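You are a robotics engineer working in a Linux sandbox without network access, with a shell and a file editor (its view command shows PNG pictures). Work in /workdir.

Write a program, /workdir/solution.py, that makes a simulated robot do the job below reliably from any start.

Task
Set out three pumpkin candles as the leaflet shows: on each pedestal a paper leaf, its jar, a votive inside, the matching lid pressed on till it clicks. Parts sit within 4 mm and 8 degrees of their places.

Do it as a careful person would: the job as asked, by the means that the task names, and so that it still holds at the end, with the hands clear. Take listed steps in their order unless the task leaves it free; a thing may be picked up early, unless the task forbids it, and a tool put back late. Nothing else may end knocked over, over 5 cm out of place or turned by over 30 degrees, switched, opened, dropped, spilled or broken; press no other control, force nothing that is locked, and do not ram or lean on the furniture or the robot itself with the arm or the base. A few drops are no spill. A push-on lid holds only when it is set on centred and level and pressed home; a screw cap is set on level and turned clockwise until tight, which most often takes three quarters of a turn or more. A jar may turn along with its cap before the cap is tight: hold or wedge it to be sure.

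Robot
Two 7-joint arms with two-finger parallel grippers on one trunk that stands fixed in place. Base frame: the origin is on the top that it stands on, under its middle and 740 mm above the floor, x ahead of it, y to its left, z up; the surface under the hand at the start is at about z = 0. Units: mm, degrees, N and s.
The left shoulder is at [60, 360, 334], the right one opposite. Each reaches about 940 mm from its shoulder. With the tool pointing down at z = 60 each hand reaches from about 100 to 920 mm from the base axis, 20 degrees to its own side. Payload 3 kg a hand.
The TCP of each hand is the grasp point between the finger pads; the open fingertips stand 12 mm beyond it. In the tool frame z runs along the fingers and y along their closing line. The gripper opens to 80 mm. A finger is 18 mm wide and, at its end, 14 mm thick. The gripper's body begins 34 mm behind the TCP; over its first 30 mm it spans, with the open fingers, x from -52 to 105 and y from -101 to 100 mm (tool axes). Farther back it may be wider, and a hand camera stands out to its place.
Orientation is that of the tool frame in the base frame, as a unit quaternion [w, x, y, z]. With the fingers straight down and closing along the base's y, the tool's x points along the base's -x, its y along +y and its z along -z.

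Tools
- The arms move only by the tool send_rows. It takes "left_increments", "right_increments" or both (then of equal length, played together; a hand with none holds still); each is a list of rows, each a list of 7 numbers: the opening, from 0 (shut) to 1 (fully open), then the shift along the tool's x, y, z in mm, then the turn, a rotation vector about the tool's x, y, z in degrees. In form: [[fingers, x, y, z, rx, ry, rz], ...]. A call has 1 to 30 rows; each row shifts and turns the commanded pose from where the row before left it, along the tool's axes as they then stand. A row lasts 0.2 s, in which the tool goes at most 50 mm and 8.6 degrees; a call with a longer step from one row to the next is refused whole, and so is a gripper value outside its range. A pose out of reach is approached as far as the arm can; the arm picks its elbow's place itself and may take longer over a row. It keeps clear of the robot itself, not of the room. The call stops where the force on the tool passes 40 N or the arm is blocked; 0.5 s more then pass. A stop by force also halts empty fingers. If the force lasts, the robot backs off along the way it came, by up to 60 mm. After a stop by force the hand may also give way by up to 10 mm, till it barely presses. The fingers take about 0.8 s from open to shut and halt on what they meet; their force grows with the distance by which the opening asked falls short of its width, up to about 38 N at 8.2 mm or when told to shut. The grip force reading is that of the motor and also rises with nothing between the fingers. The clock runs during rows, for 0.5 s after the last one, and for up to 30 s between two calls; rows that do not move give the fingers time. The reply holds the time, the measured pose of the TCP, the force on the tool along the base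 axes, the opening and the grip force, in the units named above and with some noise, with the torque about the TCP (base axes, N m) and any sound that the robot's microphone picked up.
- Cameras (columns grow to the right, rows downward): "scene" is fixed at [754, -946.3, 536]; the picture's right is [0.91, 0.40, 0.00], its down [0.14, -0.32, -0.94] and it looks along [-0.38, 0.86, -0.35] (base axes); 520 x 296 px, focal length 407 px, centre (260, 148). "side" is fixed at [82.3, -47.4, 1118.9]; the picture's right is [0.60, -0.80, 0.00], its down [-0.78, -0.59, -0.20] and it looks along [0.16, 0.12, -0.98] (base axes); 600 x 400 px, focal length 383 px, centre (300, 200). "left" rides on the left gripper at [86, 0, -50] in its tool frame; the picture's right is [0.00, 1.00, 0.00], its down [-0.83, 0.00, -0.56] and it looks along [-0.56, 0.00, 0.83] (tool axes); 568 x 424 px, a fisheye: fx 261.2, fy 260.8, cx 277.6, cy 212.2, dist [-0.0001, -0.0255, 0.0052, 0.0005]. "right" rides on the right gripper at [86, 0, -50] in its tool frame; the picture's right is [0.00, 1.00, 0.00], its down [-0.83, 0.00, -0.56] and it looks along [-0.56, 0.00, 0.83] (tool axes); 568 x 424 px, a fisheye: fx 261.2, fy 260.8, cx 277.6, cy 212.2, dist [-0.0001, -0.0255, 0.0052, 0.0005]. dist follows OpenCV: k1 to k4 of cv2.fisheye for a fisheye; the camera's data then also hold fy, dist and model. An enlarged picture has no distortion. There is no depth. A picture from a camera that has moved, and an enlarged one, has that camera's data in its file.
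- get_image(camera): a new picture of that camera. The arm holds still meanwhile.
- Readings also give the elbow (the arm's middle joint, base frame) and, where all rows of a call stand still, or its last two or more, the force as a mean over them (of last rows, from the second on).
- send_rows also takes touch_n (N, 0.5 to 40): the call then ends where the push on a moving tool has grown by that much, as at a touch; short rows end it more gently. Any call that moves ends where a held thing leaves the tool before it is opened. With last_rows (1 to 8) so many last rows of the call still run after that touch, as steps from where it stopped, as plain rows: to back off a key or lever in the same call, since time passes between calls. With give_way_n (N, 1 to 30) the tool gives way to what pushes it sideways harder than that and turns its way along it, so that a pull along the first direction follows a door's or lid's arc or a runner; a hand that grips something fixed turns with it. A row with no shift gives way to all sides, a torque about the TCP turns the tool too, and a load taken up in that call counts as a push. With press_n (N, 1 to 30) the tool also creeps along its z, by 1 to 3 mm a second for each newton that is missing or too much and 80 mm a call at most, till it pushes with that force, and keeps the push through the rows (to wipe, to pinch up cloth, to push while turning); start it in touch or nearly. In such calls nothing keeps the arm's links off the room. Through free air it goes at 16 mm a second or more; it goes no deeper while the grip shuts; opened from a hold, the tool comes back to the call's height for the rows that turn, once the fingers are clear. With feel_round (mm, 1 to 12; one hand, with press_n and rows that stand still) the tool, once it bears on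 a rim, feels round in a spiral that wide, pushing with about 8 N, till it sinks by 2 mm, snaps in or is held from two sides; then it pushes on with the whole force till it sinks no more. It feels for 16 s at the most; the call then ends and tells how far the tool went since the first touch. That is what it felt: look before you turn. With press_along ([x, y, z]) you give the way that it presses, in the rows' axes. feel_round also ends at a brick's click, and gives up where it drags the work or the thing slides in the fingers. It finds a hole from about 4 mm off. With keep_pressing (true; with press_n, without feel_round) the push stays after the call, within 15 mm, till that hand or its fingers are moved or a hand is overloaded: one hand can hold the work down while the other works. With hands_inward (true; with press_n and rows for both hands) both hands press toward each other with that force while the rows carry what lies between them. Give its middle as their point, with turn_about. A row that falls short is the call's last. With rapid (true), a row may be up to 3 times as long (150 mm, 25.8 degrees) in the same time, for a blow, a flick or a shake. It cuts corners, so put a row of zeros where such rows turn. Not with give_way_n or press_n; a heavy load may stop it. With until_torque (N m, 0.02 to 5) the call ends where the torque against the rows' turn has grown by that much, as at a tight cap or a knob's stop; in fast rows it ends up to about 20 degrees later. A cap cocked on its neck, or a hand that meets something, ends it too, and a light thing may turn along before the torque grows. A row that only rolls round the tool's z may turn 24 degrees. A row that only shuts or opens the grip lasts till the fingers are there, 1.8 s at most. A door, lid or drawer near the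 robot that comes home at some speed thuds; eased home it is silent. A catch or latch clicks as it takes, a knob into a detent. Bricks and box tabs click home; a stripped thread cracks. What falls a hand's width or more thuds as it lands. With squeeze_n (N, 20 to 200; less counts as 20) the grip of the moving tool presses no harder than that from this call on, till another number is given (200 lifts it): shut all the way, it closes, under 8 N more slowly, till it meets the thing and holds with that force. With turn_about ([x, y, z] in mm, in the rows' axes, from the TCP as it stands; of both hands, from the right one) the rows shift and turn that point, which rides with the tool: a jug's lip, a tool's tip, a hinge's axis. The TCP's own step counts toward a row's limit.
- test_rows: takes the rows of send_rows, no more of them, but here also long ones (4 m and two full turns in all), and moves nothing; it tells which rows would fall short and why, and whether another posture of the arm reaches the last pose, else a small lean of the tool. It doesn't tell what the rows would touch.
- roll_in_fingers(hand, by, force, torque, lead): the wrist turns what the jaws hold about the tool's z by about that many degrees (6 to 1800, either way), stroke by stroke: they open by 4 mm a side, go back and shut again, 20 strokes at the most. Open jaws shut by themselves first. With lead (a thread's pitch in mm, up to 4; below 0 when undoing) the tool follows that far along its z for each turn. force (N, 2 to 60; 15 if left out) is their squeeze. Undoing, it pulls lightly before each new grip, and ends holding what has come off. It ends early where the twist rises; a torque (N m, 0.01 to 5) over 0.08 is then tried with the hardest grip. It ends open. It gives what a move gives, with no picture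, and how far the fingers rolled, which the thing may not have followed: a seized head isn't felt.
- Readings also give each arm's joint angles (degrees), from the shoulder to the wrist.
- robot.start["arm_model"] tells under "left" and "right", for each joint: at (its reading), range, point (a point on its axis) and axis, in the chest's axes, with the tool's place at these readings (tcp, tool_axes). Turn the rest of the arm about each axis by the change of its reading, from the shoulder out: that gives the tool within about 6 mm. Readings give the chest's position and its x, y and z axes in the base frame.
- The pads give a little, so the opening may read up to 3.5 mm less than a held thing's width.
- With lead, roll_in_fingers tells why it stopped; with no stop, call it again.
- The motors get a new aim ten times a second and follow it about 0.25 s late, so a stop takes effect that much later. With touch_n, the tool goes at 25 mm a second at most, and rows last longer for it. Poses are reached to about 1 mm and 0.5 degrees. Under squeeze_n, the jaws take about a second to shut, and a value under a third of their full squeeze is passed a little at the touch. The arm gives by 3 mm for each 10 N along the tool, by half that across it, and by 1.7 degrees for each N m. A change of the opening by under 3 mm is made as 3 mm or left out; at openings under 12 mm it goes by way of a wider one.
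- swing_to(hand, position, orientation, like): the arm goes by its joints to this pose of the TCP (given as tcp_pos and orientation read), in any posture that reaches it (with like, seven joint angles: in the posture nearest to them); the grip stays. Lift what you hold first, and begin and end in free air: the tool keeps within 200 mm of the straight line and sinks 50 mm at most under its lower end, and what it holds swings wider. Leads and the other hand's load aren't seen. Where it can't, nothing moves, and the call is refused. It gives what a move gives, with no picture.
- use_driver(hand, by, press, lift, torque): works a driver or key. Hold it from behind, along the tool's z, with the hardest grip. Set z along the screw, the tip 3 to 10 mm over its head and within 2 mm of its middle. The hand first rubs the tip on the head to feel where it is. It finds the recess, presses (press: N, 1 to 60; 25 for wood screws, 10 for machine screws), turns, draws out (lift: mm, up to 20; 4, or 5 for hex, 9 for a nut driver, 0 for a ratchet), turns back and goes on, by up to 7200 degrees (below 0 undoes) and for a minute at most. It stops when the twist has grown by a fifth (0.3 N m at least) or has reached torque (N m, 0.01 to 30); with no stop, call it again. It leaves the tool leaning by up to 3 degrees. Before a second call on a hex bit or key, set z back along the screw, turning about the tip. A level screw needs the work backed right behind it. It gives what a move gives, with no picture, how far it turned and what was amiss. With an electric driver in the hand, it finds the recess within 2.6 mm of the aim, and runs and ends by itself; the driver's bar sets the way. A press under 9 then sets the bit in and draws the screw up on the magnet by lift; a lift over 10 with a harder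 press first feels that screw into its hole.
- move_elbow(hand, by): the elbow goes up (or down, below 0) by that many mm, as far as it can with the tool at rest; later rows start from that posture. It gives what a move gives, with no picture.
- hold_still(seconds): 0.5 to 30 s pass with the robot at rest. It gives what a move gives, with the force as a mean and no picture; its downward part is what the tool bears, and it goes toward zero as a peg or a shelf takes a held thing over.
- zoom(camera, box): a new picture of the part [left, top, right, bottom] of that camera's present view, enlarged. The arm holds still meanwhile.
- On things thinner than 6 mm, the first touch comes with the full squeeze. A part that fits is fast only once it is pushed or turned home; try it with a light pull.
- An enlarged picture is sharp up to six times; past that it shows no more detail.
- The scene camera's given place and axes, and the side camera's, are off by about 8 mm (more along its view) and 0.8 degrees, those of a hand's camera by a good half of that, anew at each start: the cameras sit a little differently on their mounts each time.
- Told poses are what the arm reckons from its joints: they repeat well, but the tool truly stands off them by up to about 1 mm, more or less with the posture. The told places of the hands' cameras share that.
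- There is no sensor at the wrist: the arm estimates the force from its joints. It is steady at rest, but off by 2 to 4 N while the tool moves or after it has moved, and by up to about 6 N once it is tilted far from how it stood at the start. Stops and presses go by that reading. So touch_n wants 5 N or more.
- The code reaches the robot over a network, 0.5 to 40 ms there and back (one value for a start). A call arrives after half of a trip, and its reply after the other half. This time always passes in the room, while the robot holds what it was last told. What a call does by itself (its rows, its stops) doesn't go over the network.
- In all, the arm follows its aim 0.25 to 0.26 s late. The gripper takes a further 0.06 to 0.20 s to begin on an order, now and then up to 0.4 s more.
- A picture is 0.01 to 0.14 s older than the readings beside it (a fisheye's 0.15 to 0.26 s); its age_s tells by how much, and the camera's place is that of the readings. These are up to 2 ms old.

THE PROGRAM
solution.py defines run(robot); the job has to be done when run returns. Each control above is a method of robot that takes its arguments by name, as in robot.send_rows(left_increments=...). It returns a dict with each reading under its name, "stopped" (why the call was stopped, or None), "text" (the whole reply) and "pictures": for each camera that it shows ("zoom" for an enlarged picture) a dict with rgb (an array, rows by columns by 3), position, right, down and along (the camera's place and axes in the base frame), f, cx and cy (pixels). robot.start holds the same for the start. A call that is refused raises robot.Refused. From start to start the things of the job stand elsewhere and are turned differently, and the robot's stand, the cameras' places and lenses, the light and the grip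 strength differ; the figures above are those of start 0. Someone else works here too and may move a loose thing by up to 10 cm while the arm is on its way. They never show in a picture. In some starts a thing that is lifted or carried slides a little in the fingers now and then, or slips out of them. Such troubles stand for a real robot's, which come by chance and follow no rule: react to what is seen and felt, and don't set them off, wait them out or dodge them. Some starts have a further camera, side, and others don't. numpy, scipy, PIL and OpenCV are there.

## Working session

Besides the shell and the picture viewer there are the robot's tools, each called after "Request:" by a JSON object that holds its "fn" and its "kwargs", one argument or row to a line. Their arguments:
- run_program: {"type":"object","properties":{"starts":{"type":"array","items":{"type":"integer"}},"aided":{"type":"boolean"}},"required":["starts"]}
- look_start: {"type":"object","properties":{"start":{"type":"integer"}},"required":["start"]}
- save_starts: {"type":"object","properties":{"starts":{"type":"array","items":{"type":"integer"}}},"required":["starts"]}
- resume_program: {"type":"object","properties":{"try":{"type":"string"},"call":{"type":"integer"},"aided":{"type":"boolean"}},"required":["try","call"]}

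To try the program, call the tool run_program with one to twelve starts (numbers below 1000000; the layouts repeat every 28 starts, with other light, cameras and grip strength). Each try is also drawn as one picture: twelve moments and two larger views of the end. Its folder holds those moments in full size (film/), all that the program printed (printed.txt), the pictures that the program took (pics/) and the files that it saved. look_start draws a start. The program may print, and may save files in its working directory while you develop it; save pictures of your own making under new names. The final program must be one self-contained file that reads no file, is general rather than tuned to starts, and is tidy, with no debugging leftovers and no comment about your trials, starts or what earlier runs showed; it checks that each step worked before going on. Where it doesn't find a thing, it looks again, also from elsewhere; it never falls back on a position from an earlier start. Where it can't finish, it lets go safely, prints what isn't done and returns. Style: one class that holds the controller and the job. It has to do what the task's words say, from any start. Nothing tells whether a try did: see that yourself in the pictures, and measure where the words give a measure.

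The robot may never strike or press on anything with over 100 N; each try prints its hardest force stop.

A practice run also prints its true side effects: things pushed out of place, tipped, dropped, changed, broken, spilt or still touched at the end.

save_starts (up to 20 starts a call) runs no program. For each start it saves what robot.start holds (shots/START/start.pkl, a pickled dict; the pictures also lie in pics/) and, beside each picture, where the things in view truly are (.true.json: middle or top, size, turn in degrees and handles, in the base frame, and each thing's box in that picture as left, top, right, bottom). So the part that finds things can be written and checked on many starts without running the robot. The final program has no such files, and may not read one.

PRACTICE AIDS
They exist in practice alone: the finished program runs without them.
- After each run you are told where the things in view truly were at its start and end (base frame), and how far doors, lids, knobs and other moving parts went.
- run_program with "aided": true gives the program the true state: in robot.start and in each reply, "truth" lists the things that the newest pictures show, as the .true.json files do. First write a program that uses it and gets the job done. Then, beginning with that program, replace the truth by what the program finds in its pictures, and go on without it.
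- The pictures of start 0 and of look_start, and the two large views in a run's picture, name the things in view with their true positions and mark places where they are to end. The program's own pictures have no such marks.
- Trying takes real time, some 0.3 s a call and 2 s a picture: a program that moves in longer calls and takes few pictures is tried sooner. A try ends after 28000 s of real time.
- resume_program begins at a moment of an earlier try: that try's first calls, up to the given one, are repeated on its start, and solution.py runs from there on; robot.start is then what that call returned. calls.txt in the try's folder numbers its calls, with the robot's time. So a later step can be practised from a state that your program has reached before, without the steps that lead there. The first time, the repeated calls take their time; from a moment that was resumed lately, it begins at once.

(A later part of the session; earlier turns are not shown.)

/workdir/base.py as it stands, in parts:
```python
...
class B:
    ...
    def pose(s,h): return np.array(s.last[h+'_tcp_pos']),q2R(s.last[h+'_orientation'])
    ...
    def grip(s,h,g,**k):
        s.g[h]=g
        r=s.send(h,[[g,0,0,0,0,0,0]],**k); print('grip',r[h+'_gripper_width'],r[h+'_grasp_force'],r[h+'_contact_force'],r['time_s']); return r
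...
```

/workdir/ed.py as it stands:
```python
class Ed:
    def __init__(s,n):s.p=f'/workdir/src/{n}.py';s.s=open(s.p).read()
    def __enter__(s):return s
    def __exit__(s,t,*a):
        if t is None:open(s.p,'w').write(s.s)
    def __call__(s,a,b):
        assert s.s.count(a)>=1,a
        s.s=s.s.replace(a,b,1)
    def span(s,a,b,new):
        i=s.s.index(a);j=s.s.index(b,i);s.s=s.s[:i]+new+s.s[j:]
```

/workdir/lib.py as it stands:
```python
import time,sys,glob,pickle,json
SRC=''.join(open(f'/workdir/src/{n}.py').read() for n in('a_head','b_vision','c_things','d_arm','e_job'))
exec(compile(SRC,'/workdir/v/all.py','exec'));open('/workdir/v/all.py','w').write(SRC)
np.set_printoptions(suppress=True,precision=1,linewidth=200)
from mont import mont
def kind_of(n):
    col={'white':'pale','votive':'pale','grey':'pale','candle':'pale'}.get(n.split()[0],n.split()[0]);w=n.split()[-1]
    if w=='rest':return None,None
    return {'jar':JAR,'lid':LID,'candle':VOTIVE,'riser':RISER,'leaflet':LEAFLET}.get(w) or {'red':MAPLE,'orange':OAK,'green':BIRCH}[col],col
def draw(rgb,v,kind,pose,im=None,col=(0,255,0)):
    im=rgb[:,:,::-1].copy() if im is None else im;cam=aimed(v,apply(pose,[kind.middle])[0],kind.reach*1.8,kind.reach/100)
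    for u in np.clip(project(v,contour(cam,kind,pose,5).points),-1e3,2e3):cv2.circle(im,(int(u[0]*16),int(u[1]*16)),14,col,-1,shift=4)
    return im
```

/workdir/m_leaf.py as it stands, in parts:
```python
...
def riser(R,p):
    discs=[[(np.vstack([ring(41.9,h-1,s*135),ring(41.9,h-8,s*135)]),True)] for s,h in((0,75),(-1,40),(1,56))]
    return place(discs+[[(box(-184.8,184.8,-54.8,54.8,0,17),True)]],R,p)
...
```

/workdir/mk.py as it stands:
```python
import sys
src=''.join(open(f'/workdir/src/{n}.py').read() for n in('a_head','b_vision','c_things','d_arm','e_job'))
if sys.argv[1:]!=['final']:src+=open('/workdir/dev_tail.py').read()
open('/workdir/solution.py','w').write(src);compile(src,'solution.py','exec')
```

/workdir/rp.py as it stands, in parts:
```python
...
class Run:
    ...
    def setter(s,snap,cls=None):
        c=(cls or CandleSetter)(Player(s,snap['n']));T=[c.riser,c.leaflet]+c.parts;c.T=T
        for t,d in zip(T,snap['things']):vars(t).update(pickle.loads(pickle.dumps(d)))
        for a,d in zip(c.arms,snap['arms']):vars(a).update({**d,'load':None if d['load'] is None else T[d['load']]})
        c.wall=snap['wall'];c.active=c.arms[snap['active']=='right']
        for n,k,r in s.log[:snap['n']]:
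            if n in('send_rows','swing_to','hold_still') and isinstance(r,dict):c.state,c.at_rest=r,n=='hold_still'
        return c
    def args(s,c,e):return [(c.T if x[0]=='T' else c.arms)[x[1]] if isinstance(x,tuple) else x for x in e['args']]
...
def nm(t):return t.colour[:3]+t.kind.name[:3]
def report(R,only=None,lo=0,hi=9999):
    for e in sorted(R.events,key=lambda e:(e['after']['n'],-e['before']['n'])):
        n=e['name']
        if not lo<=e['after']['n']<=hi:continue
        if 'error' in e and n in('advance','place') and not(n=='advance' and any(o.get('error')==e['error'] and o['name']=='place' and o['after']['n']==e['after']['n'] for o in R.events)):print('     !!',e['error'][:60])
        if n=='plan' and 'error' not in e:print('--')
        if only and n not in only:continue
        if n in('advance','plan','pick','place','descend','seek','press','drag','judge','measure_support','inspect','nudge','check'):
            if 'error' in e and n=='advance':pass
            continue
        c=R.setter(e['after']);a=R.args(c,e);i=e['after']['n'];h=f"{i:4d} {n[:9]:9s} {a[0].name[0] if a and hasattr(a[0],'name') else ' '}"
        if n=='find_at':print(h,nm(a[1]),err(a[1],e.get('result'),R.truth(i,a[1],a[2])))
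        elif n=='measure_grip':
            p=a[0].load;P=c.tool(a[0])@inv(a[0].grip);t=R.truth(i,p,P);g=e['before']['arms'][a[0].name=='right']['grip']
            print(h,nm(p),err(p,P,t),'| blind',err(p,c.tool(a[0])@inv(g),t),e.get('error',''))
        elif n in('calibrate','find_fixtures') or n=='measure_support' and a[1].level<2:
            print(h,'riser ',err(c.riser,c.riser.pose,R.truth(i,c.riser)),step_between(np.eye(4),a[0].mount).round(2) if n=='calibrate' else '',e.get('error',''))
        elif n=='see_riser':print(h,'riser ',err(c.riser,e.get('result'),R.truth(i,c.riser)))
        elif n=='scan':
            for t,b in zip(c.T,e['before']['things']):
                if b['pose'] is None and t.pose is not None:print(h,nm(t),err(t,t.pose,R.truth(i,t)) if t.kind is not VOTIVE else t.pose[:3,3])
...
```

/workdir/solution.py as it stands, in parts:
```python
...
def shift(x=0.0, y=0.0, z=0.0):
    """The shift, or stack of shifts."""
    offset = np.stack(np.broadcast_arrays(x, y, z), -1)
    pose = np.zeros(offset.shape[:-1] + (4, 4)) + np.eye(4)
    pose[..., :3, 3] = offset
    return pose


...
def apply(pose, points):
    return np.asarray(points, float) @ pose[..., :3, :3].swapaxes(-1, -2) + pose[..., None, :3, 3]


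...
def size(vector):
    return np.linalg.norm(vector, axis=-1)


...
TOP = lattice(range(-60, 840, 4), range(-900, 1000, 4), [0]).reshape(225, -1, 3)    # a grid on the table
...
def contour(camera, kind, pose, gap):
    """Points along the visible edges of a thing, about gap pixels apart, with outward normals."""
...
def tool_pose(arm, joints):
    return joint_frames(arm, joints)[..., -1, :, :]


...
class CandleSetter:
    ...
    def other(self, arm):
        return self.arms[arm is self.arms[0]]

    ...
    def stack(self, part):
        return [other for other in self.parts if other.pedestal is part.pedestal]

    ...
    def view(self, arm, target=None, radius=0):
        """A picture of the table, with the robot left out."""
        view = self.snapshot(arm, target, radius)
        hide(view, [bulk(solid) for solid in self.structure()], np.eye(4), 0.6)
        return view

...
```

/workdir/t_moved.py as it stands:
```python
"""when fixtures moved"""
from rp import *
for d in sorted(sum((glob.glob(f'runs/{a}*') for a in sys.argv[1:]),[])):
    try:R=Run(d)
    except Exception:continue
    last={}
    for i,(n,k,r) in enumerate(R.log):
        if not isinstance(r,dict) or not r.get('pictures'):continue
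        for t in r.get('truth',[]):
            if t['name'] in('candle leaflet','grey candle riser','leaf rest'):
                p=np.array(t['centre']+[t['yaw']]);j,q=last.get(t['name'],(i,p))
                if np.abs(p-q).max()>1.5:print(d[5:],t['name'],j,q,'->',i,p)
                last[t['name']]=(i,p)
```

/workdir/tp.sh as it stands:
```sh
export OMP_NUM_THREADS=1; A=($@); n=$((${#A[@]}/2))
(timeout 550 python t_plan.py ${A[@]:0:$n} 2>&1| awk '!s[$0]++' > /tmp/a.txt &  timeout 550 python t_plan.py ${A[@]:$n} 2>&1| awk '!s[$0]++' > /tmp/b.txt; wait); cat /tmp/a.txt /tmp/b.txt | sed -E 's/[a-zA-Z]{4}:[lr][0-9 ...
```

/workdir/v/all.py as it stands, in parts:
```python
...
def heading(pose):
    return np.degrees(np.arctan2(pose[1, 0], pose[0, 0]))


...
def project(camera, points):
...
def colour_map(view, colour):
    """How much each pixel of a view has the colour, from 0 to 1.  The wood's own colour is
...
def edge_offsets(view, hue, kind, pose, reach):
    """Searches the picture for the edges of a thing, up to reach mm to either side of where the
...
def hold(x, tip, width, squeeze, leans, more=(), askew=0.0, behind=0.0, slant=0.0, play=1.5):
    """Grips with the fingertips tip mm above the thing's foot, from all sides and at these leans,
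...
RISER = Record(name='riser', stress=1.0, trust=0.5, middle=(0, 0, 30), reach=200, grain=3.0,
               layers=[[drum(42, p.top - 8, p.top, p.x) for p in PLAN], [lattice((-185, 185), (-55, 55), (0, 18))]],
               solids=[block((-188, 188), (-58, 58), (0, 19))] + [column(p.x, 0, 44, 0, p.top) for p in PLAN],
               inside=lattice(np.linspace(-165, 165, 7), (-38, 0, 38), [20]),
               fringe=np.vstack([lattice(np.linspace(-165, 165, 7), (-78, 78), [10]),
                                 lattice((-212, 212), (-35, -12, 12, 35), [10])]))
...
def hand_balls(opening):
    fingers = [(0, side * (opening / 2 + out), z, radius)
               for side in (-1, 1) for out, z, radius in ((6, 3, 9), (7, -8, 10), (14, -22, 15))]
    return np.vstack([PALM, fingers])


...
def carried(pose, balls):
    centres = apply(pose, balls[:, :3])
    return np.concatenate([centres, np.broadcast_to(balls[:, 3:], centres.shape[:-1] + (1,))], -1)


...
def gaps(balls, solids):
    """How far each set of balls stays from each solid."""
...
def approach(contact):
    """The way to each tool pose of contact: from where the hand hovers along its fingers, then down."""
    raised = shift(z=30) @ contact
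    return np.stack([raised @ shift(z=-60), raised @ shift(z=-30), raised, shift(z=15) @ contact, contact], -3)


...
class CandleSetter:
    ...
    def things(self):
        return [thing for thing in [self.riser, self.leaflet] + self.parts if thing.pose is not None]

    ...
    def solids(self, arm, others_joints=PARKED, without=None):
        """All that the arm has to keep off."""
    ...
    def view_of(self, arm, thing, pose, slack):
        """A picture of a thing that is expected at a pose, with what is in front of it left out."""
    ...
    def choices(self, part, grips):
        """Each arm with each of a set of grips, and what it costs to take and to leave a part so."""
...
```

```bash
cd /workdir; cat > t_rb.py <<'E'
from rp import *
R=Run(sys.argv[1]);out=[]
for e in R.events:
    if e['name']=='see_riser' and e['after']['n'] in map(int,sys.argv[2:]):
        c=R.setter(e['before']);arm=R.args(c,e)[0];v=c.view_of(arm,c.riser,c.riser.pose,100);rgb=c.robot.last['rgb'];P=e['result']
        ed=edge_offsets(v,colour_map(v,'pale'),RISER,P,3)
        im=cv2.resize(rgb[:,:,::-1],None,fx=4,fy=4,interpolation=cv2.INTER_CUBIC)
        U=project(v,ed.points)*4+1.5;V=project(v,ed.points+ed.normals*ed.offsets[:,None])*4+1.5
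        for u,w,l,s in zip(U,V,ed.lengths,ed.sure):
            if l>0:cv2.circle(im,tuple(map(int,u)),1,(0,255,0),-1);cv2.circle(im,tuple(map(int,w)),1,(0,0,int(255*s)),-1)
        a=np.clip(U.min(0)-30,0,None).astype(int);b=(U.max(0)+30).astype(int);im=im[a[1]:b[1],a[0]:b[0]]
        if im.shape[0]>im.shape[1]:im=np.ascontiguousarray(np.rot90(im))
        out.append(cv2.resize(im,None,fx=1400/im.shape[1],fy=1400/im.shape[1]))
cv2.imwrite('v/a.png',np.vstack(out))
E
python t_rb.py 026_start178 79 478
```

```text
(no output)
```

View /workdir/v/a.png

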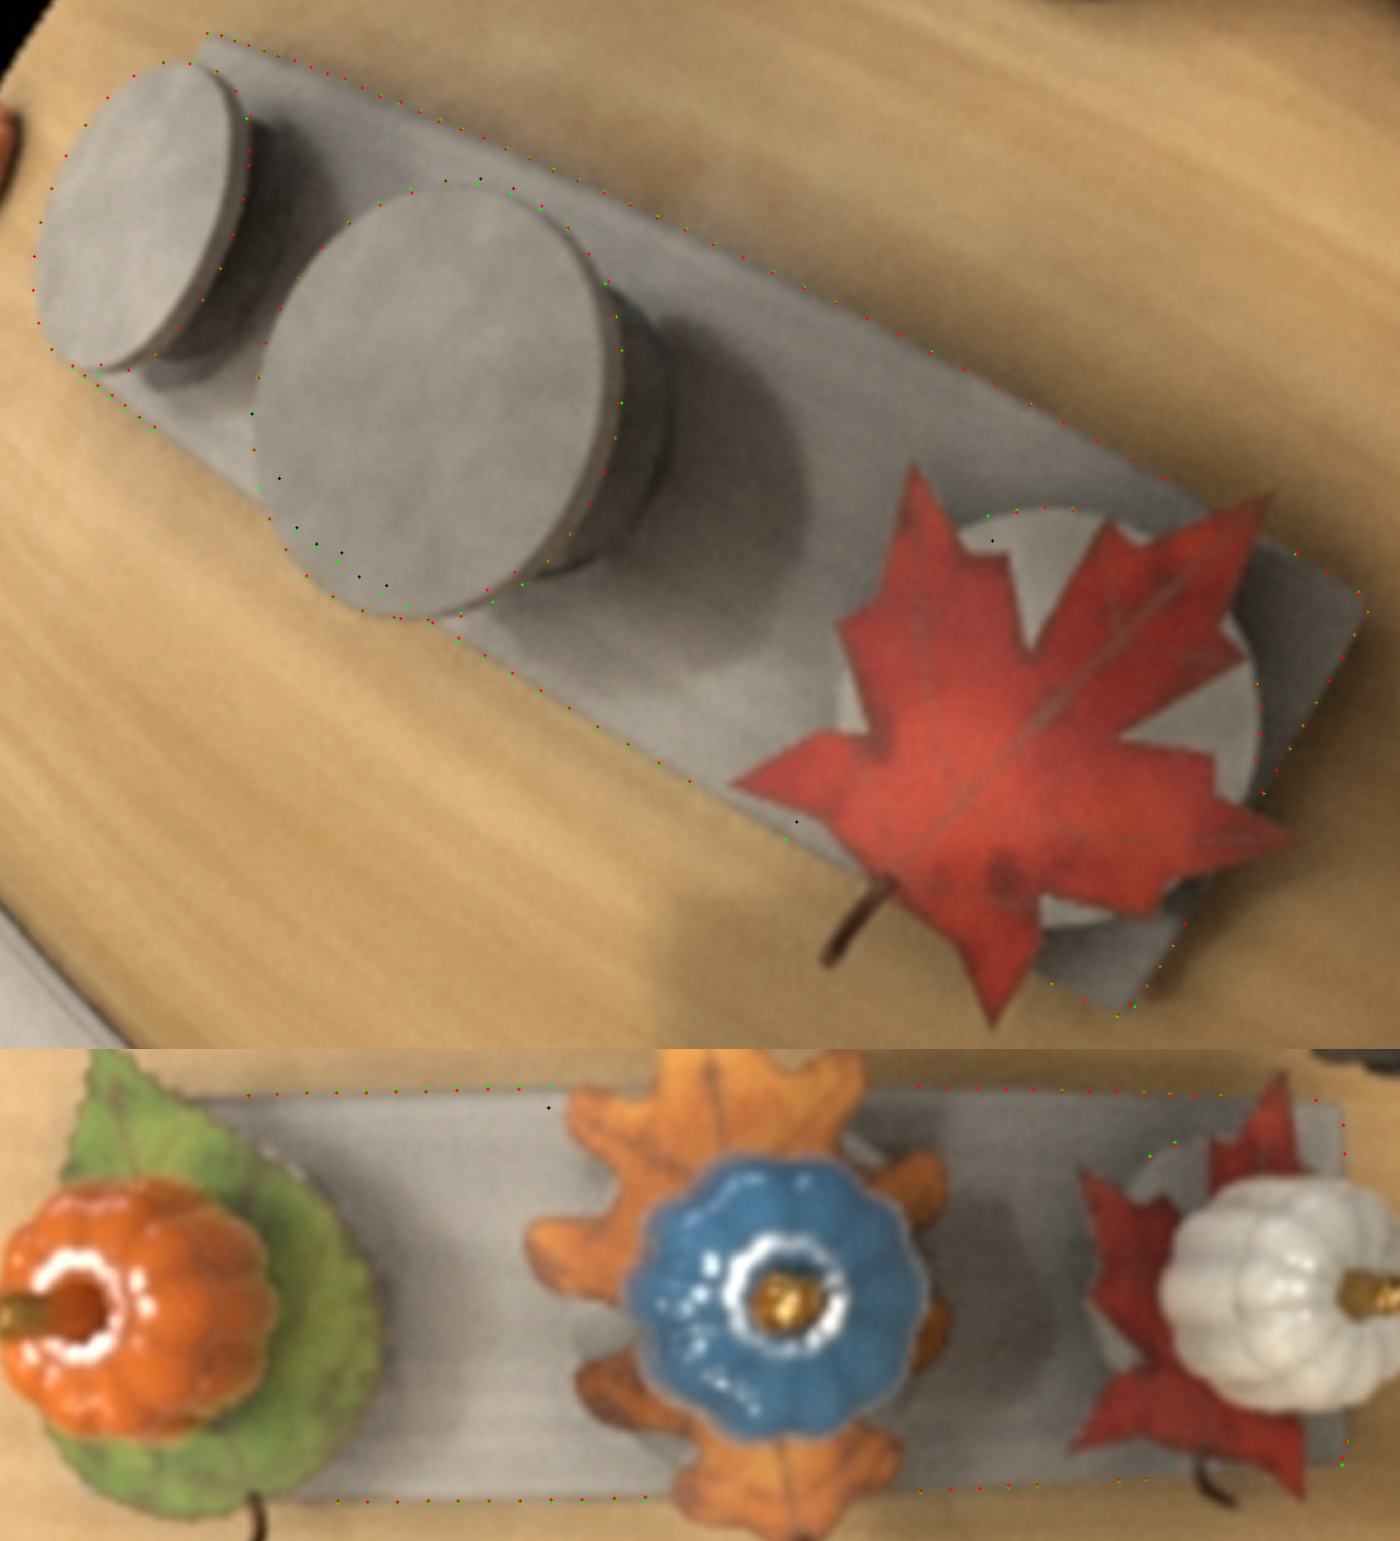

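```bash
cd /workdir; python - <<'E'
from ed import Ed
with Ed('e_job') as r:
    r("LIMITS = ((2.3, 4.5), (3.0, 6.0), (3.7, 7.5))","LIMITS = ((2.1, 4.5), (2.7, 6.0), (3.5, 7.5))")
    r("""            part.shunned.append((arm, contact, 12))
""","""            part.shunned.append((arm, contact, 12))
            self.raised.append(contact[:3, 3])
""")
    r("for drop in (0, 3, 6) for angle","for drop in (0, -3, 3, 6) for angle")
    r("""        self.wall, self.raised, self.unseen = 540.0, [], np.ones(TOP.shape[:2])
""","""        self.wall = 540.0                       # until it is seen, it is taken to be close by the left arm
        self.raised = []                        # places near which the table may not be bare
        self.unseen = np.ones(TOP.shape[:2])    # how likely a missing part is to lie at each place
""")
E
python mk.py final; awk 'length>120{print FILENAME":"FNR": "length": "$0}' src/*.py; python -m pyflakes solution.py 2>&1 | head; wc -l solution.py
```

```text
src/d_arm.py:127: 124:     joints = np.stack(np.broadcast_arrays(arm.sign * pan, lean, arm.sign * swivel, elbow, arm.sign * twist, bend, roll), -1)
src/d_arm.py:216: 125:         ways = shift(*(lifts[:, None] * np.linspace(0.25, 1, 4)[:, None]).transpose(2, 0, 1)) @ tool_pose(arm, ends)[:, None]
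src/e_job.py:229: 121:             nearer = size(view.pose[:3, 3] - middle) - size(view.pose[:3, 3] - apply(other.pose, [other.kind.middle])[0])
python3.13: No module named pyflakes
1639 solution.py
```

```bash
cd /workdir; python - <<'E'
from ed import Ed
with Ed('d_arm') as r:
    r("""    joints = np.stack(np.broadcast_arrays(arm.sign * pan, lean, arm.sign * swivel, elbow, arm.sign * twist, bend, roll), -1)
""","""    angles = arm.sign * pan, lean, arm.sign * swivel, elbow, arm.sign * twist, bend, roll
    joints = np.stack(np.broadcast_arrays(*angles), -1)
""")
    r("""        ways = shift(*(lifts[:, None] * np.linspace(0.25, 1, 4)[:, None]).transpose(2, 0, 1)) @ tool_pose(arm, ends)[:, None]
""","""        ways = shift(*np.multiply.outer(lifts.T, np.linspace(0.25, 1, 4))) @ tool_pose(arm, ends)[:, None]
""")
with Ed('e_job') as r:
    r("""            nearer = size(view.pose[:3, 3] - middle) - size(view.pose[:3, 3] - apply(other.pose, [other.kind.middle])[0])
""","""            nearer = size(view.pose[:3, 3] - middle) - size(view.pose[:3, 3] - middle_of(other.kind, other.pose))
""")
import re
for n in('b_vision','e_job'):
    with Ed(n) as r:
        r.s,k=re.subn(r"apply\(([^\n]+?), \[([\w\.\[\]]+)\.middle\]\)\[0\]",lambda m:f"middle_of({m[2]}, {m[1]})",r.s);print(n,k)
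with Ed('b_vision') as r:
    r("def contour(","def middle_of(kind, pose):\n    return apply(pose, [kind.middle])[0]\n\n\ndef contour(")
E
grep -n "middle_of\|\.middle" src/*.py; python mk.py final; python - <<'E'
import ast,re
s=open('/workdir/solution.py').read();t=ast.parse(s)
names=[n.name for n in ast.walk(t) if isinstance(n,ast.FunctionDef)]+[x.id for n in t.body if isinstance(n,ast.Assign) for y in n.targets for x in ast.walk(y) if isinstance(x,ast.Name)]+[a.asname or a.name for n in t.body if isinstance(n,(ast.Import,ast.ImportFrom)) for a in n.names]
print('unused:',[n for n in names if len(re.findall(r'\b'+n+r'\b',s))<2])
E
bash tp.sh 0 4 19 23
```

```text
b_vision 2
e_job 5
src/b_vision.py:94:def middle_of(kind, pose):
src/b_vision.py:95:    return apply(pose, [kind.middle])[0]
src/b_vision.py:100:    from_above = (camera.pose[:3, 3] - pose[:3, 3]) @ pose[:3, 2] > kind.middle[2]
src/b_vision.py:174:    middle = apply(guesses, [kind.middle])[:, 0].mean(0)
src/b_vision.py:210:    camera = aimed(view, middle_of(kind, pose), kind.reach * 1.8, kind.reach / 100)
src/b_vision.py:275:    camera = aimed(view, middle_of(LID, pose), LID.reach * 1.2, 0.4)
src/e_job.py:223:        middle = middle_of(thing.kind, pose)
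src/e_job.py:229:            nearer = size(view.pose[:3, 3] - middle) - size(view.pose[:3, 3] - middle_of(other.kind, other.pose))
src/e_job.py:240:        middle = shift(*middle_of(part.kind, pose))
src/e_job.py:426:        middle = middle_of(part.kind, rest)
src/e_job.py:598:        view = self.snapshot(arm, middle_of(kind, self.tool(arm) @ inv(grip)), kind.reach * 1.15 + 8)
src/e_job.py:683:        middle = middle_of(parts[0].kind, parts[0].pose)
unused: ['__init__']

== 0 OK    greL:l45/6+3 oraL:l45/6+5 | cpu 17 robot 296 swings 76 
== 4 OK    whiJ:r95/22>> whiJ:l45/7+4 | cpu 19 robot 318 swings 80 
== 19 OK    votV:l45/7>> redL:l0/1>> oraL:l45/6+4 oraJ:r30/8+2 whiL:l0/0>> whiL:r20/7+8 bluL:l26/4>> | cpu 23 robot 448 swings 131 
== 23 OK    DRAG oraL:l58/12+7 | cpu 18 robot 312 swings 86 
```

```bash
cd /workdir; python mk.py
```

```text
(no output)
```

Request:
{"fn": "run_program", "kwargs": {
  "starts": [181,182,184,185,186,188,189,193,194,200],
  "aided": true
}}

```text
start 181: the program ran to its end; ended at 507 s after 410 calls; force stops 0; side effects: none; picture: runs/027_start181/film.png
truly, at the start (base frame, mm): grey candle riser middle [331.0, 225.0, 38.0], turned -91.0 degrees; red maple paper leaf middle [602.0, 564.0, 24.0], turned -86.0 degrees; white pumpkin jar middle [112.0, -22.0, 24.0], turned -95.0 degrees; votive candle middle [485.0, 208.0, 19.0], turned 62.0 degrees; orange oak paper leaf middle [243.0, 653.0, 30.0], turned -67.0 degrees; blue pumpkin jar middle [173.0, 211.0, 24.0], turned 4.0 degrees; votive candle middle [431.0, -46.0, 19.0], turned 27.0 degrees; green birch paper leaf middle [471.0, 383.0, 14.0], turned 95.0 degrees; orange pumpkin jar middle [290.0, 476.0, 24.0], turned 2.0 degrees; votive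 candle middle [470.0, 34.0, 19.0], turned -33.0 degrees; white jar lid middle [468.0, -137.0, 25.0], turned -85.0 degrees; blue jar lid middle [296.0, -30.0, 25.0], turned 107.0 degrees; orange jar lid middle [301.0, -203.0, 25.0], turned 106.0 degrees; candle leaflet middle [683.0, 236.0, 133.0], turned -89.0 degrees; leaf rest middle [395.0, 596.0, 8.0], turned -104.0 degrees
truly, at the end (base frame, mm): grey candle riser middle [331.0, 225.0, 38.0], turned -91.0 degrees; red maple paper leaf middle [330.0, 362.0, 54.0], turned 164.0 degrees; white pumpkin jar middle [333.0, 361.0, 65.0], turned -53.0 degrees; votive candle middle [333.0, 360.0, 66.0], turned 64.0 degrees; orange oak paper leaf middle [330.0, 226.0, 89.0], turned -171.0 degrees; blue pumpkin jar middle [330.0, 227.0, 100.0], turned 162.0 degrees; votive candle middle [330.0, 226.0, 101.0], turned 61.0 degrees; green birch paper leaf middle [323.0, 89.0, 70.0], turned -161.0 degrees; orange pumpkin jar middle [329.0, 89.0, 81.0], turned -52.0 degrees; votive candle middle [328.0, 90.0, 82.0], turned -34.0 degrees; white jar lid middle [333.0, 361.0, 107.0], turned -91.0 degrees; blue jar lid middle [330.0, 227.0, 142.0], turned -90.0 degrees; orange jar lid middle [329.0, 89.0, 123.0], turned -90.0 degrees
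white jar: it sits 3.1 mm and 0 degrees off
All three candles are set out.

start 182: the program ran to its end; ended at 492 s after 396 calls; force stops 0; side effects: none; picture: runs/027_start182/film.png
truly, at the start (base frame, mm): grey candle riser middle [347.0, 95.0, 38.0], turned -91.0 degrees; red maple paper leaf middle [583.0, 434.0, 27.0], turned -135.0 degrees; white pumpkin jar middle [135.0, 11.0, 24.0], turned 164.0 degrees; votive candle middle [400.0, -216.0, 19.0], turned 36.0 degrees; orange oak paper leaf middle [195.0, 260.0, 14.0], turned -119.0 degrees; blue pumpkin jar middle [472.0, 0.0, 24.0], turned -134.0 degrees; votive candle middle [177.0, -202.0, 19.0], turned 56.0 degrees; green birch paper leaf middle [415.0, 426.0, 30.0], turned -102.0 degrees; orange pumpkin jar middle [233.0, -78.0, 24.0], turned -60.0 degrees; votive candle middle [236.0, 114.0, 19.0], turned 104.0 degrees; white jar lid middle [77.0, -97.0, 25.0], turned 178.0 degrees; blue jar lid middle [390.0, -333.0, 25.0], turned -97.0 degrees; orange jar lid middle [389.0, -142.0, 25.0], turned 104.0 degrees; candle leaflet middle [667.0, 54.0, 133.0], turned -94.0 degrees; leaf rest middle [420.0, 430.0, 8.0], turned -104.0 degrees
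truly, at the end (base frame, mm): grey candle riser middle [347.0, 95.0, 38.0], turned -91.0 degrees; red maple paper leaf middle [345.0, 232.0, 54.0], turned 164.0 degrees; white pumpkin jar middle [349.0, 232.0, 65.0], turned 127.0 degrees; votive candle middle [349.0, 231.0, 66.0], turned 75.0 degrees; orange oak paper leaf middle [346.0, 97.0, 89.0], turned -172.0 degrees; blue pumpkin jar middle [347.0, 95.0, 100.0], turned -126.0 degrees; votive candle middle [346.0, -39.0, 82.0], turned 10.0 degrees; green birch paper leaf middle [342.0, -40.0, 70.0], turned -161.0 degrees; orange pumpkin jar middle [346.0, -40.0, 81.0], turned -161.0 degrees; votive candle middle [346.0, 95.0, 101.0], turned 167.0 degrees; white jar lid middle [349.0, 232.0, 107.0], turned -92.0 degrees; blue jar lid middle [347.0, 95.0, 142.0], turned -90.0 degrees; orange jar lid middle [346.0, -40.0, 123.0], turned -90.0 degrees
All three candles are set out.

start 184: the program ran to its end; ended at 485 s after 406 calls; force stops 0; side effects: none; picture: runs/027_start184/film.png
truly, at the start (base frame, mm): grey candle riser middle [344.0, 60.0, 38.0], turned -90.0 degrees; red maple paper leaf middle [577.0, 459.0, 24.0], turned -86.0 degrees; white pumpkin jar middle [209.0, 133.0, 24.0], turned 77.0 degrees; votive candle middle [382.0, -379.0, 19.0], turned 108.0 degrees; orange oak paper leaf middle [196.0, 275.0, 14.0], turned -105.0 degrees; blue pumpkin jar middle [172.0, -147.0, 24.0], turned 155.0 degrees; votive candle middle [233.0, 28.0, 19.0], turned 129.0 degrees; green birch paper leaf middle [405.0, 401.0, 30.0], turned -91.0 degrees; orange pumpkin jar middle [129.0, 16.0, 24.0], turned -67.0 degrees; votive candle middle [467.0, 151.0, 19.0],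 turned -107.0 degrees; white jar lid middle [444.0, -151.0, 25.0], turned -90.0 degrees; blue jar lid middle [541.0, -339.0, 25.0], turned -13.0 degrees; orange jar lid middle [562.0, -257.0, 25.0], turned 18.0 degrees; candle leaflet middle [649.0, 118.0, 133.0], turned -98.0 degrees
truly, at the end (base frame, mm): grey candle riser middle [344.0, 60.0, 38.0], turned -90.0 degrees; red maple paper leaf middle [339.0, 196.0, 54.0], turned 165.0 degrees; white pumpkin jar middle [343.0, 194.0, 65.0], turned 19.0 degrees; votive candle middle [345.0, -74.0, 82.0], turned 164.0 degrees; orange oak paper leaf middle [343.0, 61.0, 89.0], turned -170.0 degrees; blue pumpkin jar middle [344.0, 60.0, 100.0], turned 163.0 degrees; votive candle middle [344.0, 60.0, 101.0], turned 100.0 degrees; green birch paper leaf middle [340.0, -76.0, 70.0], turned -160.0 degrees; orange pumpkin jar middle [345.0, -75.0, 81.0], turned -124.0 degrees; votive candle middle [341.0, 195.0, 66.0], turned -136.0 degrees; white jar lid middle [343.0, 194.0, 107.0], turned -89.0 degrees; blue jar lid middle [344.0, 60.0, 142.0], turned -89.0 degrees; orange jar lid middle [345.0, -75.0, 123.0], turned -89.0 degrees
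white jar: it sits 3.1 mm and 1 degrees off
All three candles are set out.

start 185: the program ran to its end; ended at 583 s after 451 calls; force stops 0; side effects: none; picture: runs/027_start185/film.png
truly, at the start (base frame, mm): grey candle riser middle [351.0, 273.0, 38.0], turned -90.0 degrees; red maple paper leaf middle [559.0, 636.0, 21.0], turned 13.0 degrees; white pumpkin jar middle [495.0, 217.0, 24.0], turned -126.0 degrees; votive candle middle [396.0, -195.0, 19.0], turned -147.0 degrees; orange oak paper leaf middle [235.0, 698.0, 22.0], turned 94.0 degrees; blue pumpkin jar middle [96.0, 197.0, 24.0], turned -157.0 degrees; votive candle middle [473.0, 105.0, 19.0], turned 122.0 degrees; green birch paper leaf middle [349.0, 592.0, 30.0], turned -96.0 degrees; orange pumpkin jar middle [202.0, 276.0, 24.0], turned 73.0 degrees; votive candle middle [502.0, -38.0, 19.0], turned 169.0 degrees; white jar lid middle [192.0, 25.0, 25.0], turned 6.0 degrees; blue jar lid middle [395.0, -105.0, 25.0], turned 12.0 degrees; orange jar lid middle [210.0, -130.0, 25.0], turned -103.0 degrees; candle leaflet middle [666.0, 220.0, 133.0], turned -88.0 degrees; leaf rest middle [353.0, 596.0, 8.0], turned -98.0 degrees
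truly, at the end (base frame, mm): grey candle riser middle [351.0, 273.0, 38.0], turned -90.0 degrees; red maple paper leaf middle [349.0, 409.0, 54.0], turned 165.0 degrees; white pumpkin jar middle [353.0, 409.0, 65.0], turned -90.0 degrees; votive candle middle [349.0, 139.0, 82.0], turned -87.0 degrees; orange oak paper leaf middle [351.0, 273.0, 89.0], turned -170.0 degrees; blue pumpkin jar middle [351.0, 272.0, 100.0], turned -161.0 degrees; votive candle middle [351.0, 272.0, 101.0], turned 156.0 degrees; green birch paper leaf middle [345.0, 136.0, 70.0], turned -161.0 degrees; orange pumpkin jar middle [350.0, 138.0, 81.0], turned 54.0 degrees; votive candle middle [351.0, 408.0, 66.0], turned -86.0 degrees; white jar lid middle [353.0, 409.0, 107.0], turned -90.0 degrees; blue jar lid middle [351.0, 272.0, 142.0], turned -91.0 degrees; orange jar lid middle [350.0, 138.0, 123.0], turned -90.0 degrees
blue jar: it sits 2.8 mm and 2 degrees off
All three candles are set out.

start 186: the program ran to its end; ended at 521 s after 413 calls; force stops 0; side effects: none; picture: runs/027_start186/film.png
truly, at the start (base frame, mm): grey candle riser middle [319.0, 168.0, 38.0], turned -87.0 degrees; red maple paper leaf middle [487.0, 577.0, 26.0], turned 162.0 degrees; white pumpkin jar middle [149.0, -17.0, 24.0], turned -5.0 degrees; votive candle middle [423.0, -126.0, 19.0], turned 163.0 degrees; orange oak paper leaf middle [123.0, 575.0, 29.0], turned 96.0 degrees; blue pumpkin jar middle [189.0, 210.0, 24.0], turned 71.0 degrees; votive candle middle [195.0, 78.0, 19.0], turned -78.0 degrees; green birch paper leaf middle [326.0, 511.0, 30.0], turned -103.0 degrees; orange pumpkin jar middle [461.0, 285.0, 24.0], turned 7.0 degrees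; votive candle middle [267.0, -116.0, 19.0], turned 67.0 degrees; white jar lid middle [183.0, -143.0, 25.0], turned -177.0 degrees; blue jar lid middle [447.0, 48.0, 25.0], turned 139.0 degrees; orange jar lid middle [403.0, -245.0, 25.0], turned 120.0 degrees; candle leaflet middle [678.0, 215.0, 133.0], turned -89.0 degrees
truly, at the end (base frame, mm): grey candle riser middle [319.0, 168.0, 38.0], turned -87.0 degrees; red maple paper leaf middle [310.0, 304.0, 54.0], turned 168.0 degrees; white pumpkin jar middle [313.0, 303.0, 65.0], turned -14.0 degrees; votive candle middle [313.0, 302.0, 66.0], turned -158.0 degrees; orange oak paper leaf middle [319.0, 168.0, 89.0], turned -167.0 degrees; blue pumpkin jar middle [320.0, 168.0, 100.0], turned 130.0 degrees; votive candle middle [325.0, 33.0, 82.0], turned -123.0 degrees; green birch paper leaf middle [321.0, 31.0, 70.0], turned -157.0 degrees; orange pumpkin jar middle [326.0, 33.0, 81.0], turned -51.0 degrees; votive candle middle [319.0, 168.0, 101.0], turned 136.0 degrees; white jar lid middle [313.0, 303.0, 107.0], turned -88.0 degrees; blue jar lid middle [320.0, 168.0, 142.0], turned -86.0 degrees; orange jar lid middle [326.0, 33.0, 123.0], turned -87.0 degrees
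All three candles are set out.

start 188: the program ran to its end; ended at 531 s after 399 calls; force stops 0; side effects: none; picture: runs/027_start188/film.png
truly, at the start (base frame, mm): grey candle riser middle [341.0, 187.0, 38.0], turned -90.0 degrees; red maple paper leaf middle [543.0, 497.0, 30.0], turned 10.0 degrees; white pumpkin jar middle [140.0, 179.0, 24.0], turned 21.0 degrees; votive candle middle [184.0, 54.0, 19.0], turned -81.0 degrees; orange oak paper leaf middle [311.0, 596.0, 14.0], turned -180.0 degrees; blue pumpkin jar middle [462.0, 9.0, 24.0], turned 76.0 degrees; votive candle middle [489.0, 184.0, 19.0], turned 41.0 degrees; green birch paper leaf middle [476.0, 342.0, 14.0], turned -81.0 degrees; orange pumpkin jar middle [190.0, 324.0, 24.0], turned -87.0 degrees; votive candle middle [474.0, -127.0, 19.0], turned -124.0 degrees; white jar lid middle [415.0, -208.0, 25.0], turned -33.0 degrees; blue jar lid middle [381.0, -87.0, 25.0], turned -174.0 degrees; orange jar lid middle [146.0, -118.0, 25.0], turned 30.0 degrees; leaf rest middle [427.0, 478.0, 8.0], turned -92.0 degrees; candle leaflet middle [664.0, 92.0, 133.0], turned -88.0 degrees
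truly, at the end (base frame, mm): grey candle riser middle [341.0, 187.0, 38.0], turned -90.0 degrees; red maple paper leaf middle [337.0, 323.0, 54.0], turned 165.0 degrees; white pumpkin jar middle [340.0, 323.0, 65.0], turned 20.0 degrees; votive candle middle [184.0, 54.0, 19.0], turned -81.0 degrees; orange oak paper leaf middle [340.0, 187.0, 89.0], turned -170.0 degrees; blue pumpkin jar middle [341.0, 187.0, 100.0], turned 93.0 degrees; votive candle middle [340.0, 322.0, 66.0], turned 112.0 degrees; green birch paper leaf middle [337.0, 50.0, 70.0], turned -160.0 degrees; orange pumpkin jar middle [190.0, 324.0, 24.0], turned -87.0 degrees; votive candle middle [341.0, 186.0, 101.0], turned -93.0 degrees; white jar lid middle [340.0, 323.0, 107.0], turned -89.0 degrees; blue jar lid middle [341.0, 187.0, 142.0], turned -89.0 degrees; orange jar lid middle [146.0, -118.0, 25.0], turned 30.0 degrees
orange jar: the way down is not clear
orange jar: the way down is not clear
orange jar: no grip reaches it
blue jar: it sits 1.2 mm and 6 degrees off
orange jar: no grip reaches it
orange jar: no grip reaches it
orange jar: no grip reaches it
orange jar: no grip reaches it
orange jar: no grip reaches it
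orange jar: no grip reaches it
orange jar: no grip reaches it
orange jar: no grip reaches it
orange jar: no grip reaches it
orange jar: no grip reaches it
orange jar: no grip reaches it
orange jar: no grip reaches it
orange jar: no grip reaches it
orange jar: no grip reaches it
orange jar: no grip reaches it
orange jar: no grip reaches it
orange jar: no grip reaches it
Not done: orange jar, votive for the orange jar, orange lid

start 189: the program ran to its end; ended at 479 s after 391 calls; force stops 0; side effects: none; picture: runs/027_start189/film.png
truly, at the start (base frame, mm): grey candle riser middle [353.0, 177.0, 38.0], turned -86.0 degrees; red maple paper leaf middle [587.0, 498.0, 27.0], turned -166.0 degrees; white pumpkin jar middle [183.0, 256.0, 24.0], turned -107.0 degrees; votive candle middle [286.0, -212.0, 19.0], turned -12.0 degrees; orange oak paper leaf middle [253.0, 494.0, 23.0], turned -80.0 degrees; blue pumpkin jar middle [501.0, 96.0, 24.0], turned -152.0 degrees; votive candle middle [240.0, -145.0, 19.0], turned 34.0 degrees; green birch paper leaf middle [368.0, 557.0, 14.0], turned 110.0 degrees; orange pumpkin jar middle [492.0, 272.0, 24.0], turned 155.0 degrees; votive candle middle [402.0, -151.0, 19.0], turned 171.0 degrees; white jar lid middle [538.0, -245.0, 25.0], turned -153.0 degrees; blue jar lid middle [496.0, -79.0, 25.0], turned -160.0 degrees; orange jar lid middle [408.0, -276.0, 25.0], turned -98.0 degrees; candle leaflet middle [682.0, 84.0, 133.0], turned -89.0 degrees
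truly, at the end (base frame, mm): grey candle riser middle [353.0, 177.0, 38.0], turned -86.0 degrees; red maple paper leaf middle [339.0, 313.0, 54.0], turned 169.0 degrees; white pumpkin jar middle [342.0, 314.0, 65.0], turned -85.0 degrees; votive candle middle [362.0, 44.0, 82.0], turned 13.0 degrees; orange oak paper leaf middle [353.0, 178.0, 89.0], turned -166.0 degrees; blue pumpkin jar middle [352.0, 179.0, 100.0], turned -157.0 degrees; votive candle middle [352.0, 179.0, 101.0], turned 86.0 degrees; green birch paper leaf middle [358.0, 41.0, 70.0], turned -156.0 degrees; orange pumpkin jar middle [363.0, 43.0, 81.0], turned 23.0 degrees; votive candle middle [342.0, 313.0, 66.0], turned -130.0 degrees; white jar lid middle [342.0, 314.0, 107.0], turned -85.0 degrees; blue jar lid middle [352.0, 179.0, 142.0], turned -85.0 degrees; orange jar lid middle [363.0, 43.0, 123.0], turned -85.0 degrees
All three candles are set out.

start 193: the program ran to its end; ended at 632 s after 511 calls; force stops 0; side effects: none; picture: runs/027_start193/film.png
truly, at the start (base frame, mm): grey candle riser middle [353.0, 203.0, 38.0], turned -87.0 degrees; red maple paper leaf middle [563.0, 531.0, 30.0], turned -174.0 degrees; white pumpkin jar middle [187.0, 308.0, 24.0], turned -128.0 degrees; votive candle middle [538.0, -96.0, 19.0], turned 90.0 degrees; orange oak paper leaf middle [213.0, 459.0, 14.0], turned -81.0 degrees; blue pumpkin jar middle [485.0, 211.0, 24.0], turned 45.0 degrees; votive candle middle [479.0, 9.0, 19.0], turned -129.0 degrees; green birch paper leaf middle [410.0, 527.0, 30.0], turned -90.0 degrees; orange pumpkin jar middle [501.0, 338.0, 24.0], turned -86.0 degrees; votive candle middle [367.0, -326.0, 19.0],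 turned 86.0 degrees; white jar lid middle [211.0, 203.0, 25.0], turned -179.0 degrees; blue jar lid middle [324.0, -60.0, 25.0], turned 14.0 degrees; orange jar lid middle [231.0, -95.0, 25.0], turned -170.0 degrees; candle leaflet middle [666.0, 166.0, 133.0], turned -87.0 degrees
truly, at the end (base frame, mm): grey candle riser middle [353.0, 203.0, 38.0], turned -87.0 degrees; red maple paper leaf middle [342.0, 339.0, 54.0], turned 168.0 degrees; white pumpkin jar middle [346.0, 337.0, 65.0], turned -122.0 degrees; votive candle middle [362.0, 67.0, 82.0], turned 137.0 degrees; orange oak paper leaf middle [353.0, 204.0, 89.0], turned -167.0 degrees; blue pumpkin jar middle [354.0, 203.0, 100.0], turned -13.0 degrees; votive candle middle [346.0, 337.0, 66.0], turned -46.0 degrees; green birch paper leaf middle [356.0, 67.0, 70.0], turned -157.0 degrees; orange pumpkin jar middle [362.0, 68.0, 81.0], turned -159.0 degrees; votive candle middle [354.0, 203.0, 101.0], turned -140.0 degrees; white jar lid middle [346.0, 337.0, 108.0], turned -86.0 degrees; blue jar lid middle [354.0, 203.0, 142.0], turned -87.0 degrees; orange jar lid middle [362.0, 68.0, 123.0], turned -86.0 degrees
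white jar: it slipped out of the fingers
white jar: it sits 2.7 mm and 1 degrees off
votive for the orange jar: it slipped out of the fingers
votive for the orange jar: the fingers did not close on it
votive for the orange jar: the votive for the orange jar is not where it was
votive for the orange jar: it slipped out of the fingers
white lid: it lies otherwise than it seemed
white jar: it sits 2.8 mm and 0 degrees off
All three candles are set out.

start 194: the program ran to its end; ended at 578 s after 452 calls; force stops 0; side effects: none; picture: runs/027_start194/film.png
truly, at the start (base frame, mm): grey candle riser middle [313.0, 177.0, 38.0], turned -93.0 degrees; red maple paper leaf middle [656.0, 507.0, 25.0], turned 72.0 degrees; white pumpkin jar middle [145.0, -134.0, 24.0], turned 98.0 degrees; votive candle middle [182.0, 7.0, 19.0], turned 157.0 degrees; orange oak paper leaf middle [300.0, 538.0, 30.0], turned 0.0 degrees; blue pumpkin jar middle [455.0, 278.0, 24.0], turned 4.0 degrees; votive candle middle [443.0, 117.0, 19.0], turned -1.0 degrees; green birch paper leaf middle [495.0, 603.0, 14.0], turned -40.0 degrees; orange pumpkin jar middle [88.0, 93.0, 24.0], turned 126.0 degrees; votive candle middle [459.0, 182.0, 19.0], turned -129.0 degrees; white jar lid middle [485.0, -227.0, 25.0], turned 3.0 degrees; blue jar lid middle [556.0, -120.0, 25.0], turned 80.0 degrees; orange jar lid middle [396.0, -113.0, 25.0], turned -174.0 degrees; candle leaflet middle [674.0, 152.0, 133.0], turned -93.0 degrees; leaf rest middle [461.0, 504.0, 8.0], turned -95.0 degrees
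truly, at the end (base frame, mm): grey candle riser middle [313.0, 177.0, 38.0], turned -93.0 degrees; red maple paper leaf middle [317.0, 314.0, 54.0], turned 162.0 degrees; white pumpkin jar middle [321.0, 314.0, 65.0], turned 126.0 degrees; votive candle middle [321.0, 313.0, 66.0], turned -123.0 degrees; orange oak paper leaf middle [312.0, 177.0, 89.0], turned -173.0 degrees; blue pumpkin jar middle [313.0, 178.0, 100.0], turned -20.0 degrees; votive candle middle [306.0, 42.0, 82.0], turned 53.0 degrees; green birch paper leaf middle [301.0, 42.0, 70.0], turned -164.0 degrees; orange pumpkin jar middle [306.0, 42.0, 81.0], turned 52.0 degrees; votive candle middle [314.0, 178.0, 101.0], turned -128.0 degrees; white jar lid middle [321.0, 314.0, 107.0], turned -93.0 degrees; blue jar lid middle [313.0, 178.0, 142.0], turned -92.0 degrees; orange jar lid middle [306.0, 42.0, 123.0], turned -92.0 degrees
orange lid: it slipped out of the fingers
All three candles are set out.

start 200: the program ran to its end; ended at 576 s after 448 calls; force stops 0; side effects: none; picture: runs/027_start200/film.png
truly, at the start (base frame, mm): grey candle riser middle [335.0, 156.0, 38.0], turned -88.0 degrees; red maple paper leaf middle [521.0, 490.0, 23.0], turned -81.0 degrees; white pumpkin jar middle [194.0, 316.0, 29.0], turned -70.0 degrees; votive candle middle [332.0, -124.0, 19.0], turned -72.0 degrees; orange oak paper leaf middle [113.0, 518.0, 24.0], turned -63.0 degrees; blue pumpkin jar middle [172.0, 197.0, 24.0], turned -48.0 degrees; votive candle middle [144.0, -39.0, 19.0], turned 28.0 degrees; green birch paper leaf middle [350.0, 482.0, 26.0], turned -105.0 degrees; orange pumpkin jar middle [202.0, 88.0, 24.0], turned 112.0 degrees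; votive candle middle [241.0, -271.0, 19.0], turned 112.0 degrees; white jar lid middle [409.0, -205.0, 25.0], turned -34.0 degrees; blue jar lid middle [454.0, 37.0, 25.0], turned -39.0 degrees; orange jar lid middle [586.0, -223.0, 25.0], turned 161.0 degrees; candle leaflet middle [641.0, 156.0, 133.0], turned -101.0 degrees
truly, at the end (base frame, mm): grey candle riser middle [335.0, 156.0, 38.0], turned -88.0 degrees; red maple paper leaf middle [326.0, 292.0, 54.0], turned 167.0 degrees; white pumpkin jar middle [330.0, 292.0, 65.0], turned 20.0 degrees; votive candle middle [337.0, 156.0, 101.0], turned -25.0 degrees; orange oak paper leaf middle [334.0, 157.0, 89.0], turned -168.0 degrees; blue pumpkin jar middle [337.0, 156.0, 100.0], turned -14.0 degrees; votive candle middle [343.0, 22.0, 82.0], turned 74.0 degrees; green birch paper leaf middle [336.0, 21.0, 70.0], turned -158.0 degrees; orange pumpkin jar middle [343.0, 22.0, 81.0], turned 129.0 degrees; votive candle middle [331.0, 292.0, 66.0], turned 83.0 degrees; white jar lid middle [330.0, 292.0, 107.0], turned -87.0 degrees; blue jar lid middle [337.0, 156.0, 142.0], turned -87.0 degrees; orange jar lid middle [343.0, 22.0, 123.0], turned -87.0 degrees
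white jar: no grip reaches it
white jar: no grip reaches it
All three candles are set out.
```

```bash
cd /workdir; python sc.py 027; python t_moved.py 027; cat > t_188.py <<'E'
from rp import *
R=Run('027_start188')
for i,(n,k,r) in enumerate(R.log):
    if n=='test_rows' and 'every row is in reach' not in r['text']:print(i,r['text'][:330])
P=[e for e in R.events if e['name']=='plan' and e['args'][0][1]==6]
for e in [P[0],P[2],P[-1]]:
    c=R.setter(e['before']);p=R.args(c,e)[0];print(e['before']['n'],p.pose[:3,3],heading(p.pose),c.wall)
    print([(nm(t),t.pose[:2,3].round().tolist()) for t in c.things() if size(t.pose[:3,3]-p.pose[:3,3])<260])
    for g in p.kind.hold.sets:
        C=sorted((x for x in c.choices(p,g) if np.isfinite(x.take)),key=lambda x:x.take)
        print(len(C),[(x.arm.name[0],round(x.take),round(np.degrees(np.arccos(-x.grip[2,2]))),(p.pose@x.grip)[:3,0].round(1).tolist()) for x in C[:5]])
D=[e for e in R.events if e['name']=='descend' and 'error' in e]
for e in D:
    c=R.setter(e['before']);a,p,contact=R.args(c,e)[:3];g=gaps(carried(approach(contact),hand_balls(80)),c.solids(a,without=p));print(e['before']['n'],a.name,contact[:3].round(1).tolist(),g.min(),g.min(0).argmin(),p.pose[:3,3])
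E
python t_188.py
```

```text
027_start181 1.0/0 1.1/2 1.1/0 | 1.3/0 1.1/3 1.1/1 | 1.1/0 2.2/1 2.2/1 | t=0
027_start182 1.4/0 2.1/2 2.1/1 | 2.3/0 1.4/2 1.4/1 | 2.1/1 0.0/1 0.0/1 | t=0
027_start184 1.5/0 1.4/1 1.4/1 | 0.7/0 1.0/2 1.0/1 | 1.2/0 0.0/1 0.0/1 | t=0
027_start185 1.5/0 2.2/0 2.2/0 | 1.6/1 1.0/0 1.0/0 | 0.9/0 1.0/1 1.0/1 | t=0
027_start186 1.6/0 1.1/1 1.1/1 | 0.8/0 0.2/0 0.2/0 | 0.9/0 1.0/1 1.0/1 | t=0
027_start188 0.5/0 1.4/2 1.4/1 | 0.6/0 316.3/3! 276.6/120! | 0.2/0 0.0/3 0.0/1 | t=0
027_start189 1.2/0 2.8/1 2.8/1 | 0.6/0 0.9/1 0.9/1 | 1.5/0 2.2/1 2.2/1 | t=0
027_start193 0.6/0 0.8/1 1.3/1 | 0.7/0 1.9/0 1.9/1 | 1.5/0 1.0/2 1.0/0 | t=0
027_start194 1.1/0 2.4/3 2.4/0 | 1.3/1 0.2/1 0.2/1 | 0.2/0 1.0/1 1.0/1 | t=0
027_start200 0.8/0 1.1/0 1.1/1 | 1.8/0 3.4/1 3.4/1 | 1.2/0 2.0/2 2.0/1 | t=0
159 right hand would fall short: row 4 (row 4: the arm would meet the robot's body; short by 5.0 mm and 0.0 degrees; no clear posture reaches the last pose from here; it does with the tool turned by [-11.0, 8.0, 6.0] degrees about the base axes)
164 right hand would fall short: row 4 (row 4: the arm would meet the robot's body; short by 7.0 mm and 0.0 degrees; no clear posture reaches the last pose from here; it does with the tool turned by [-9.0, 10.0, 6.0] degrees about the base axes)
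154 [190.4 324.2  -0. ] 20.54533073583221 834.0
[('palris', [341.0, 187.0]), ('redlea', [338.0, 322.0]), ('oralea', [340.0, 187.0]), ('paljar', [340.0, 322.0]), ('orajar', [190.0, 324.0])]
1 [('r', 7, 24, [0.8, -0.5, -0.4])]
4 [('r', 6, 24, [0.6, -0.7, -0.4]), ('r', 6, 24, [0.7, -0.6, -0.4]), ('r', 7, 24, [0.8, -0.5, -0.4]), ('r', 11, 31, [0.6, -0.6, -0.5])]
165 [189.7 324.9  -0.1] 17.648271110275132 834.0
[('palris', [341.0, 187.0]), ('redlea', [338.0, 322.0]), ('oralea', [340.0, 187.0]), ('paljar', [340.0, 322.0]), ('orajar', [190.0, 325.0])]
1 [('r', 5, 24, [0.7, -0.5, -0.4])]
2 [('r', 5, 24, [0.7, -0.5, -0.4]), ('r', 6, 24, [0.7, -0.6, -0.4])]
277 [189.5 324.3  -0.1] 18.569721976334964 834.0
[('palris', [341.0, 187.0]), ('redlea', [338.0, 322.0]), ('oralea', [339.0, 186.0]), ('paljar', [340.0, 322.0]), ('orajar', [190.0, 324.0]), ('blujar', [341.0, 187.0])]
1 [('r', 6, 24, [0.7, -0.5, -0.4])]
2 [('r', 6, 24, [0.7, -0.5, -0.4]), ('r', 6, 24, [0.7, -0.6, -0.4])]
159 right [[0.8, -0.6, -0.3, 189.7], [-0.5, -0.8, 0.2, 324.4], [-0.4, -0.0, -0.9, 34.5]] 2.5819549560546875 41 [189.7 324.4  -0.1]
164 right [[0.6, -0.7, -0.3, 189.7], [-0.7, -0.7, 0.3, 324.9], [-0.4, 0.0, -0.9, 34.5]] 14.16275405883789 35 [189.7 324.9  -0.1]
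```

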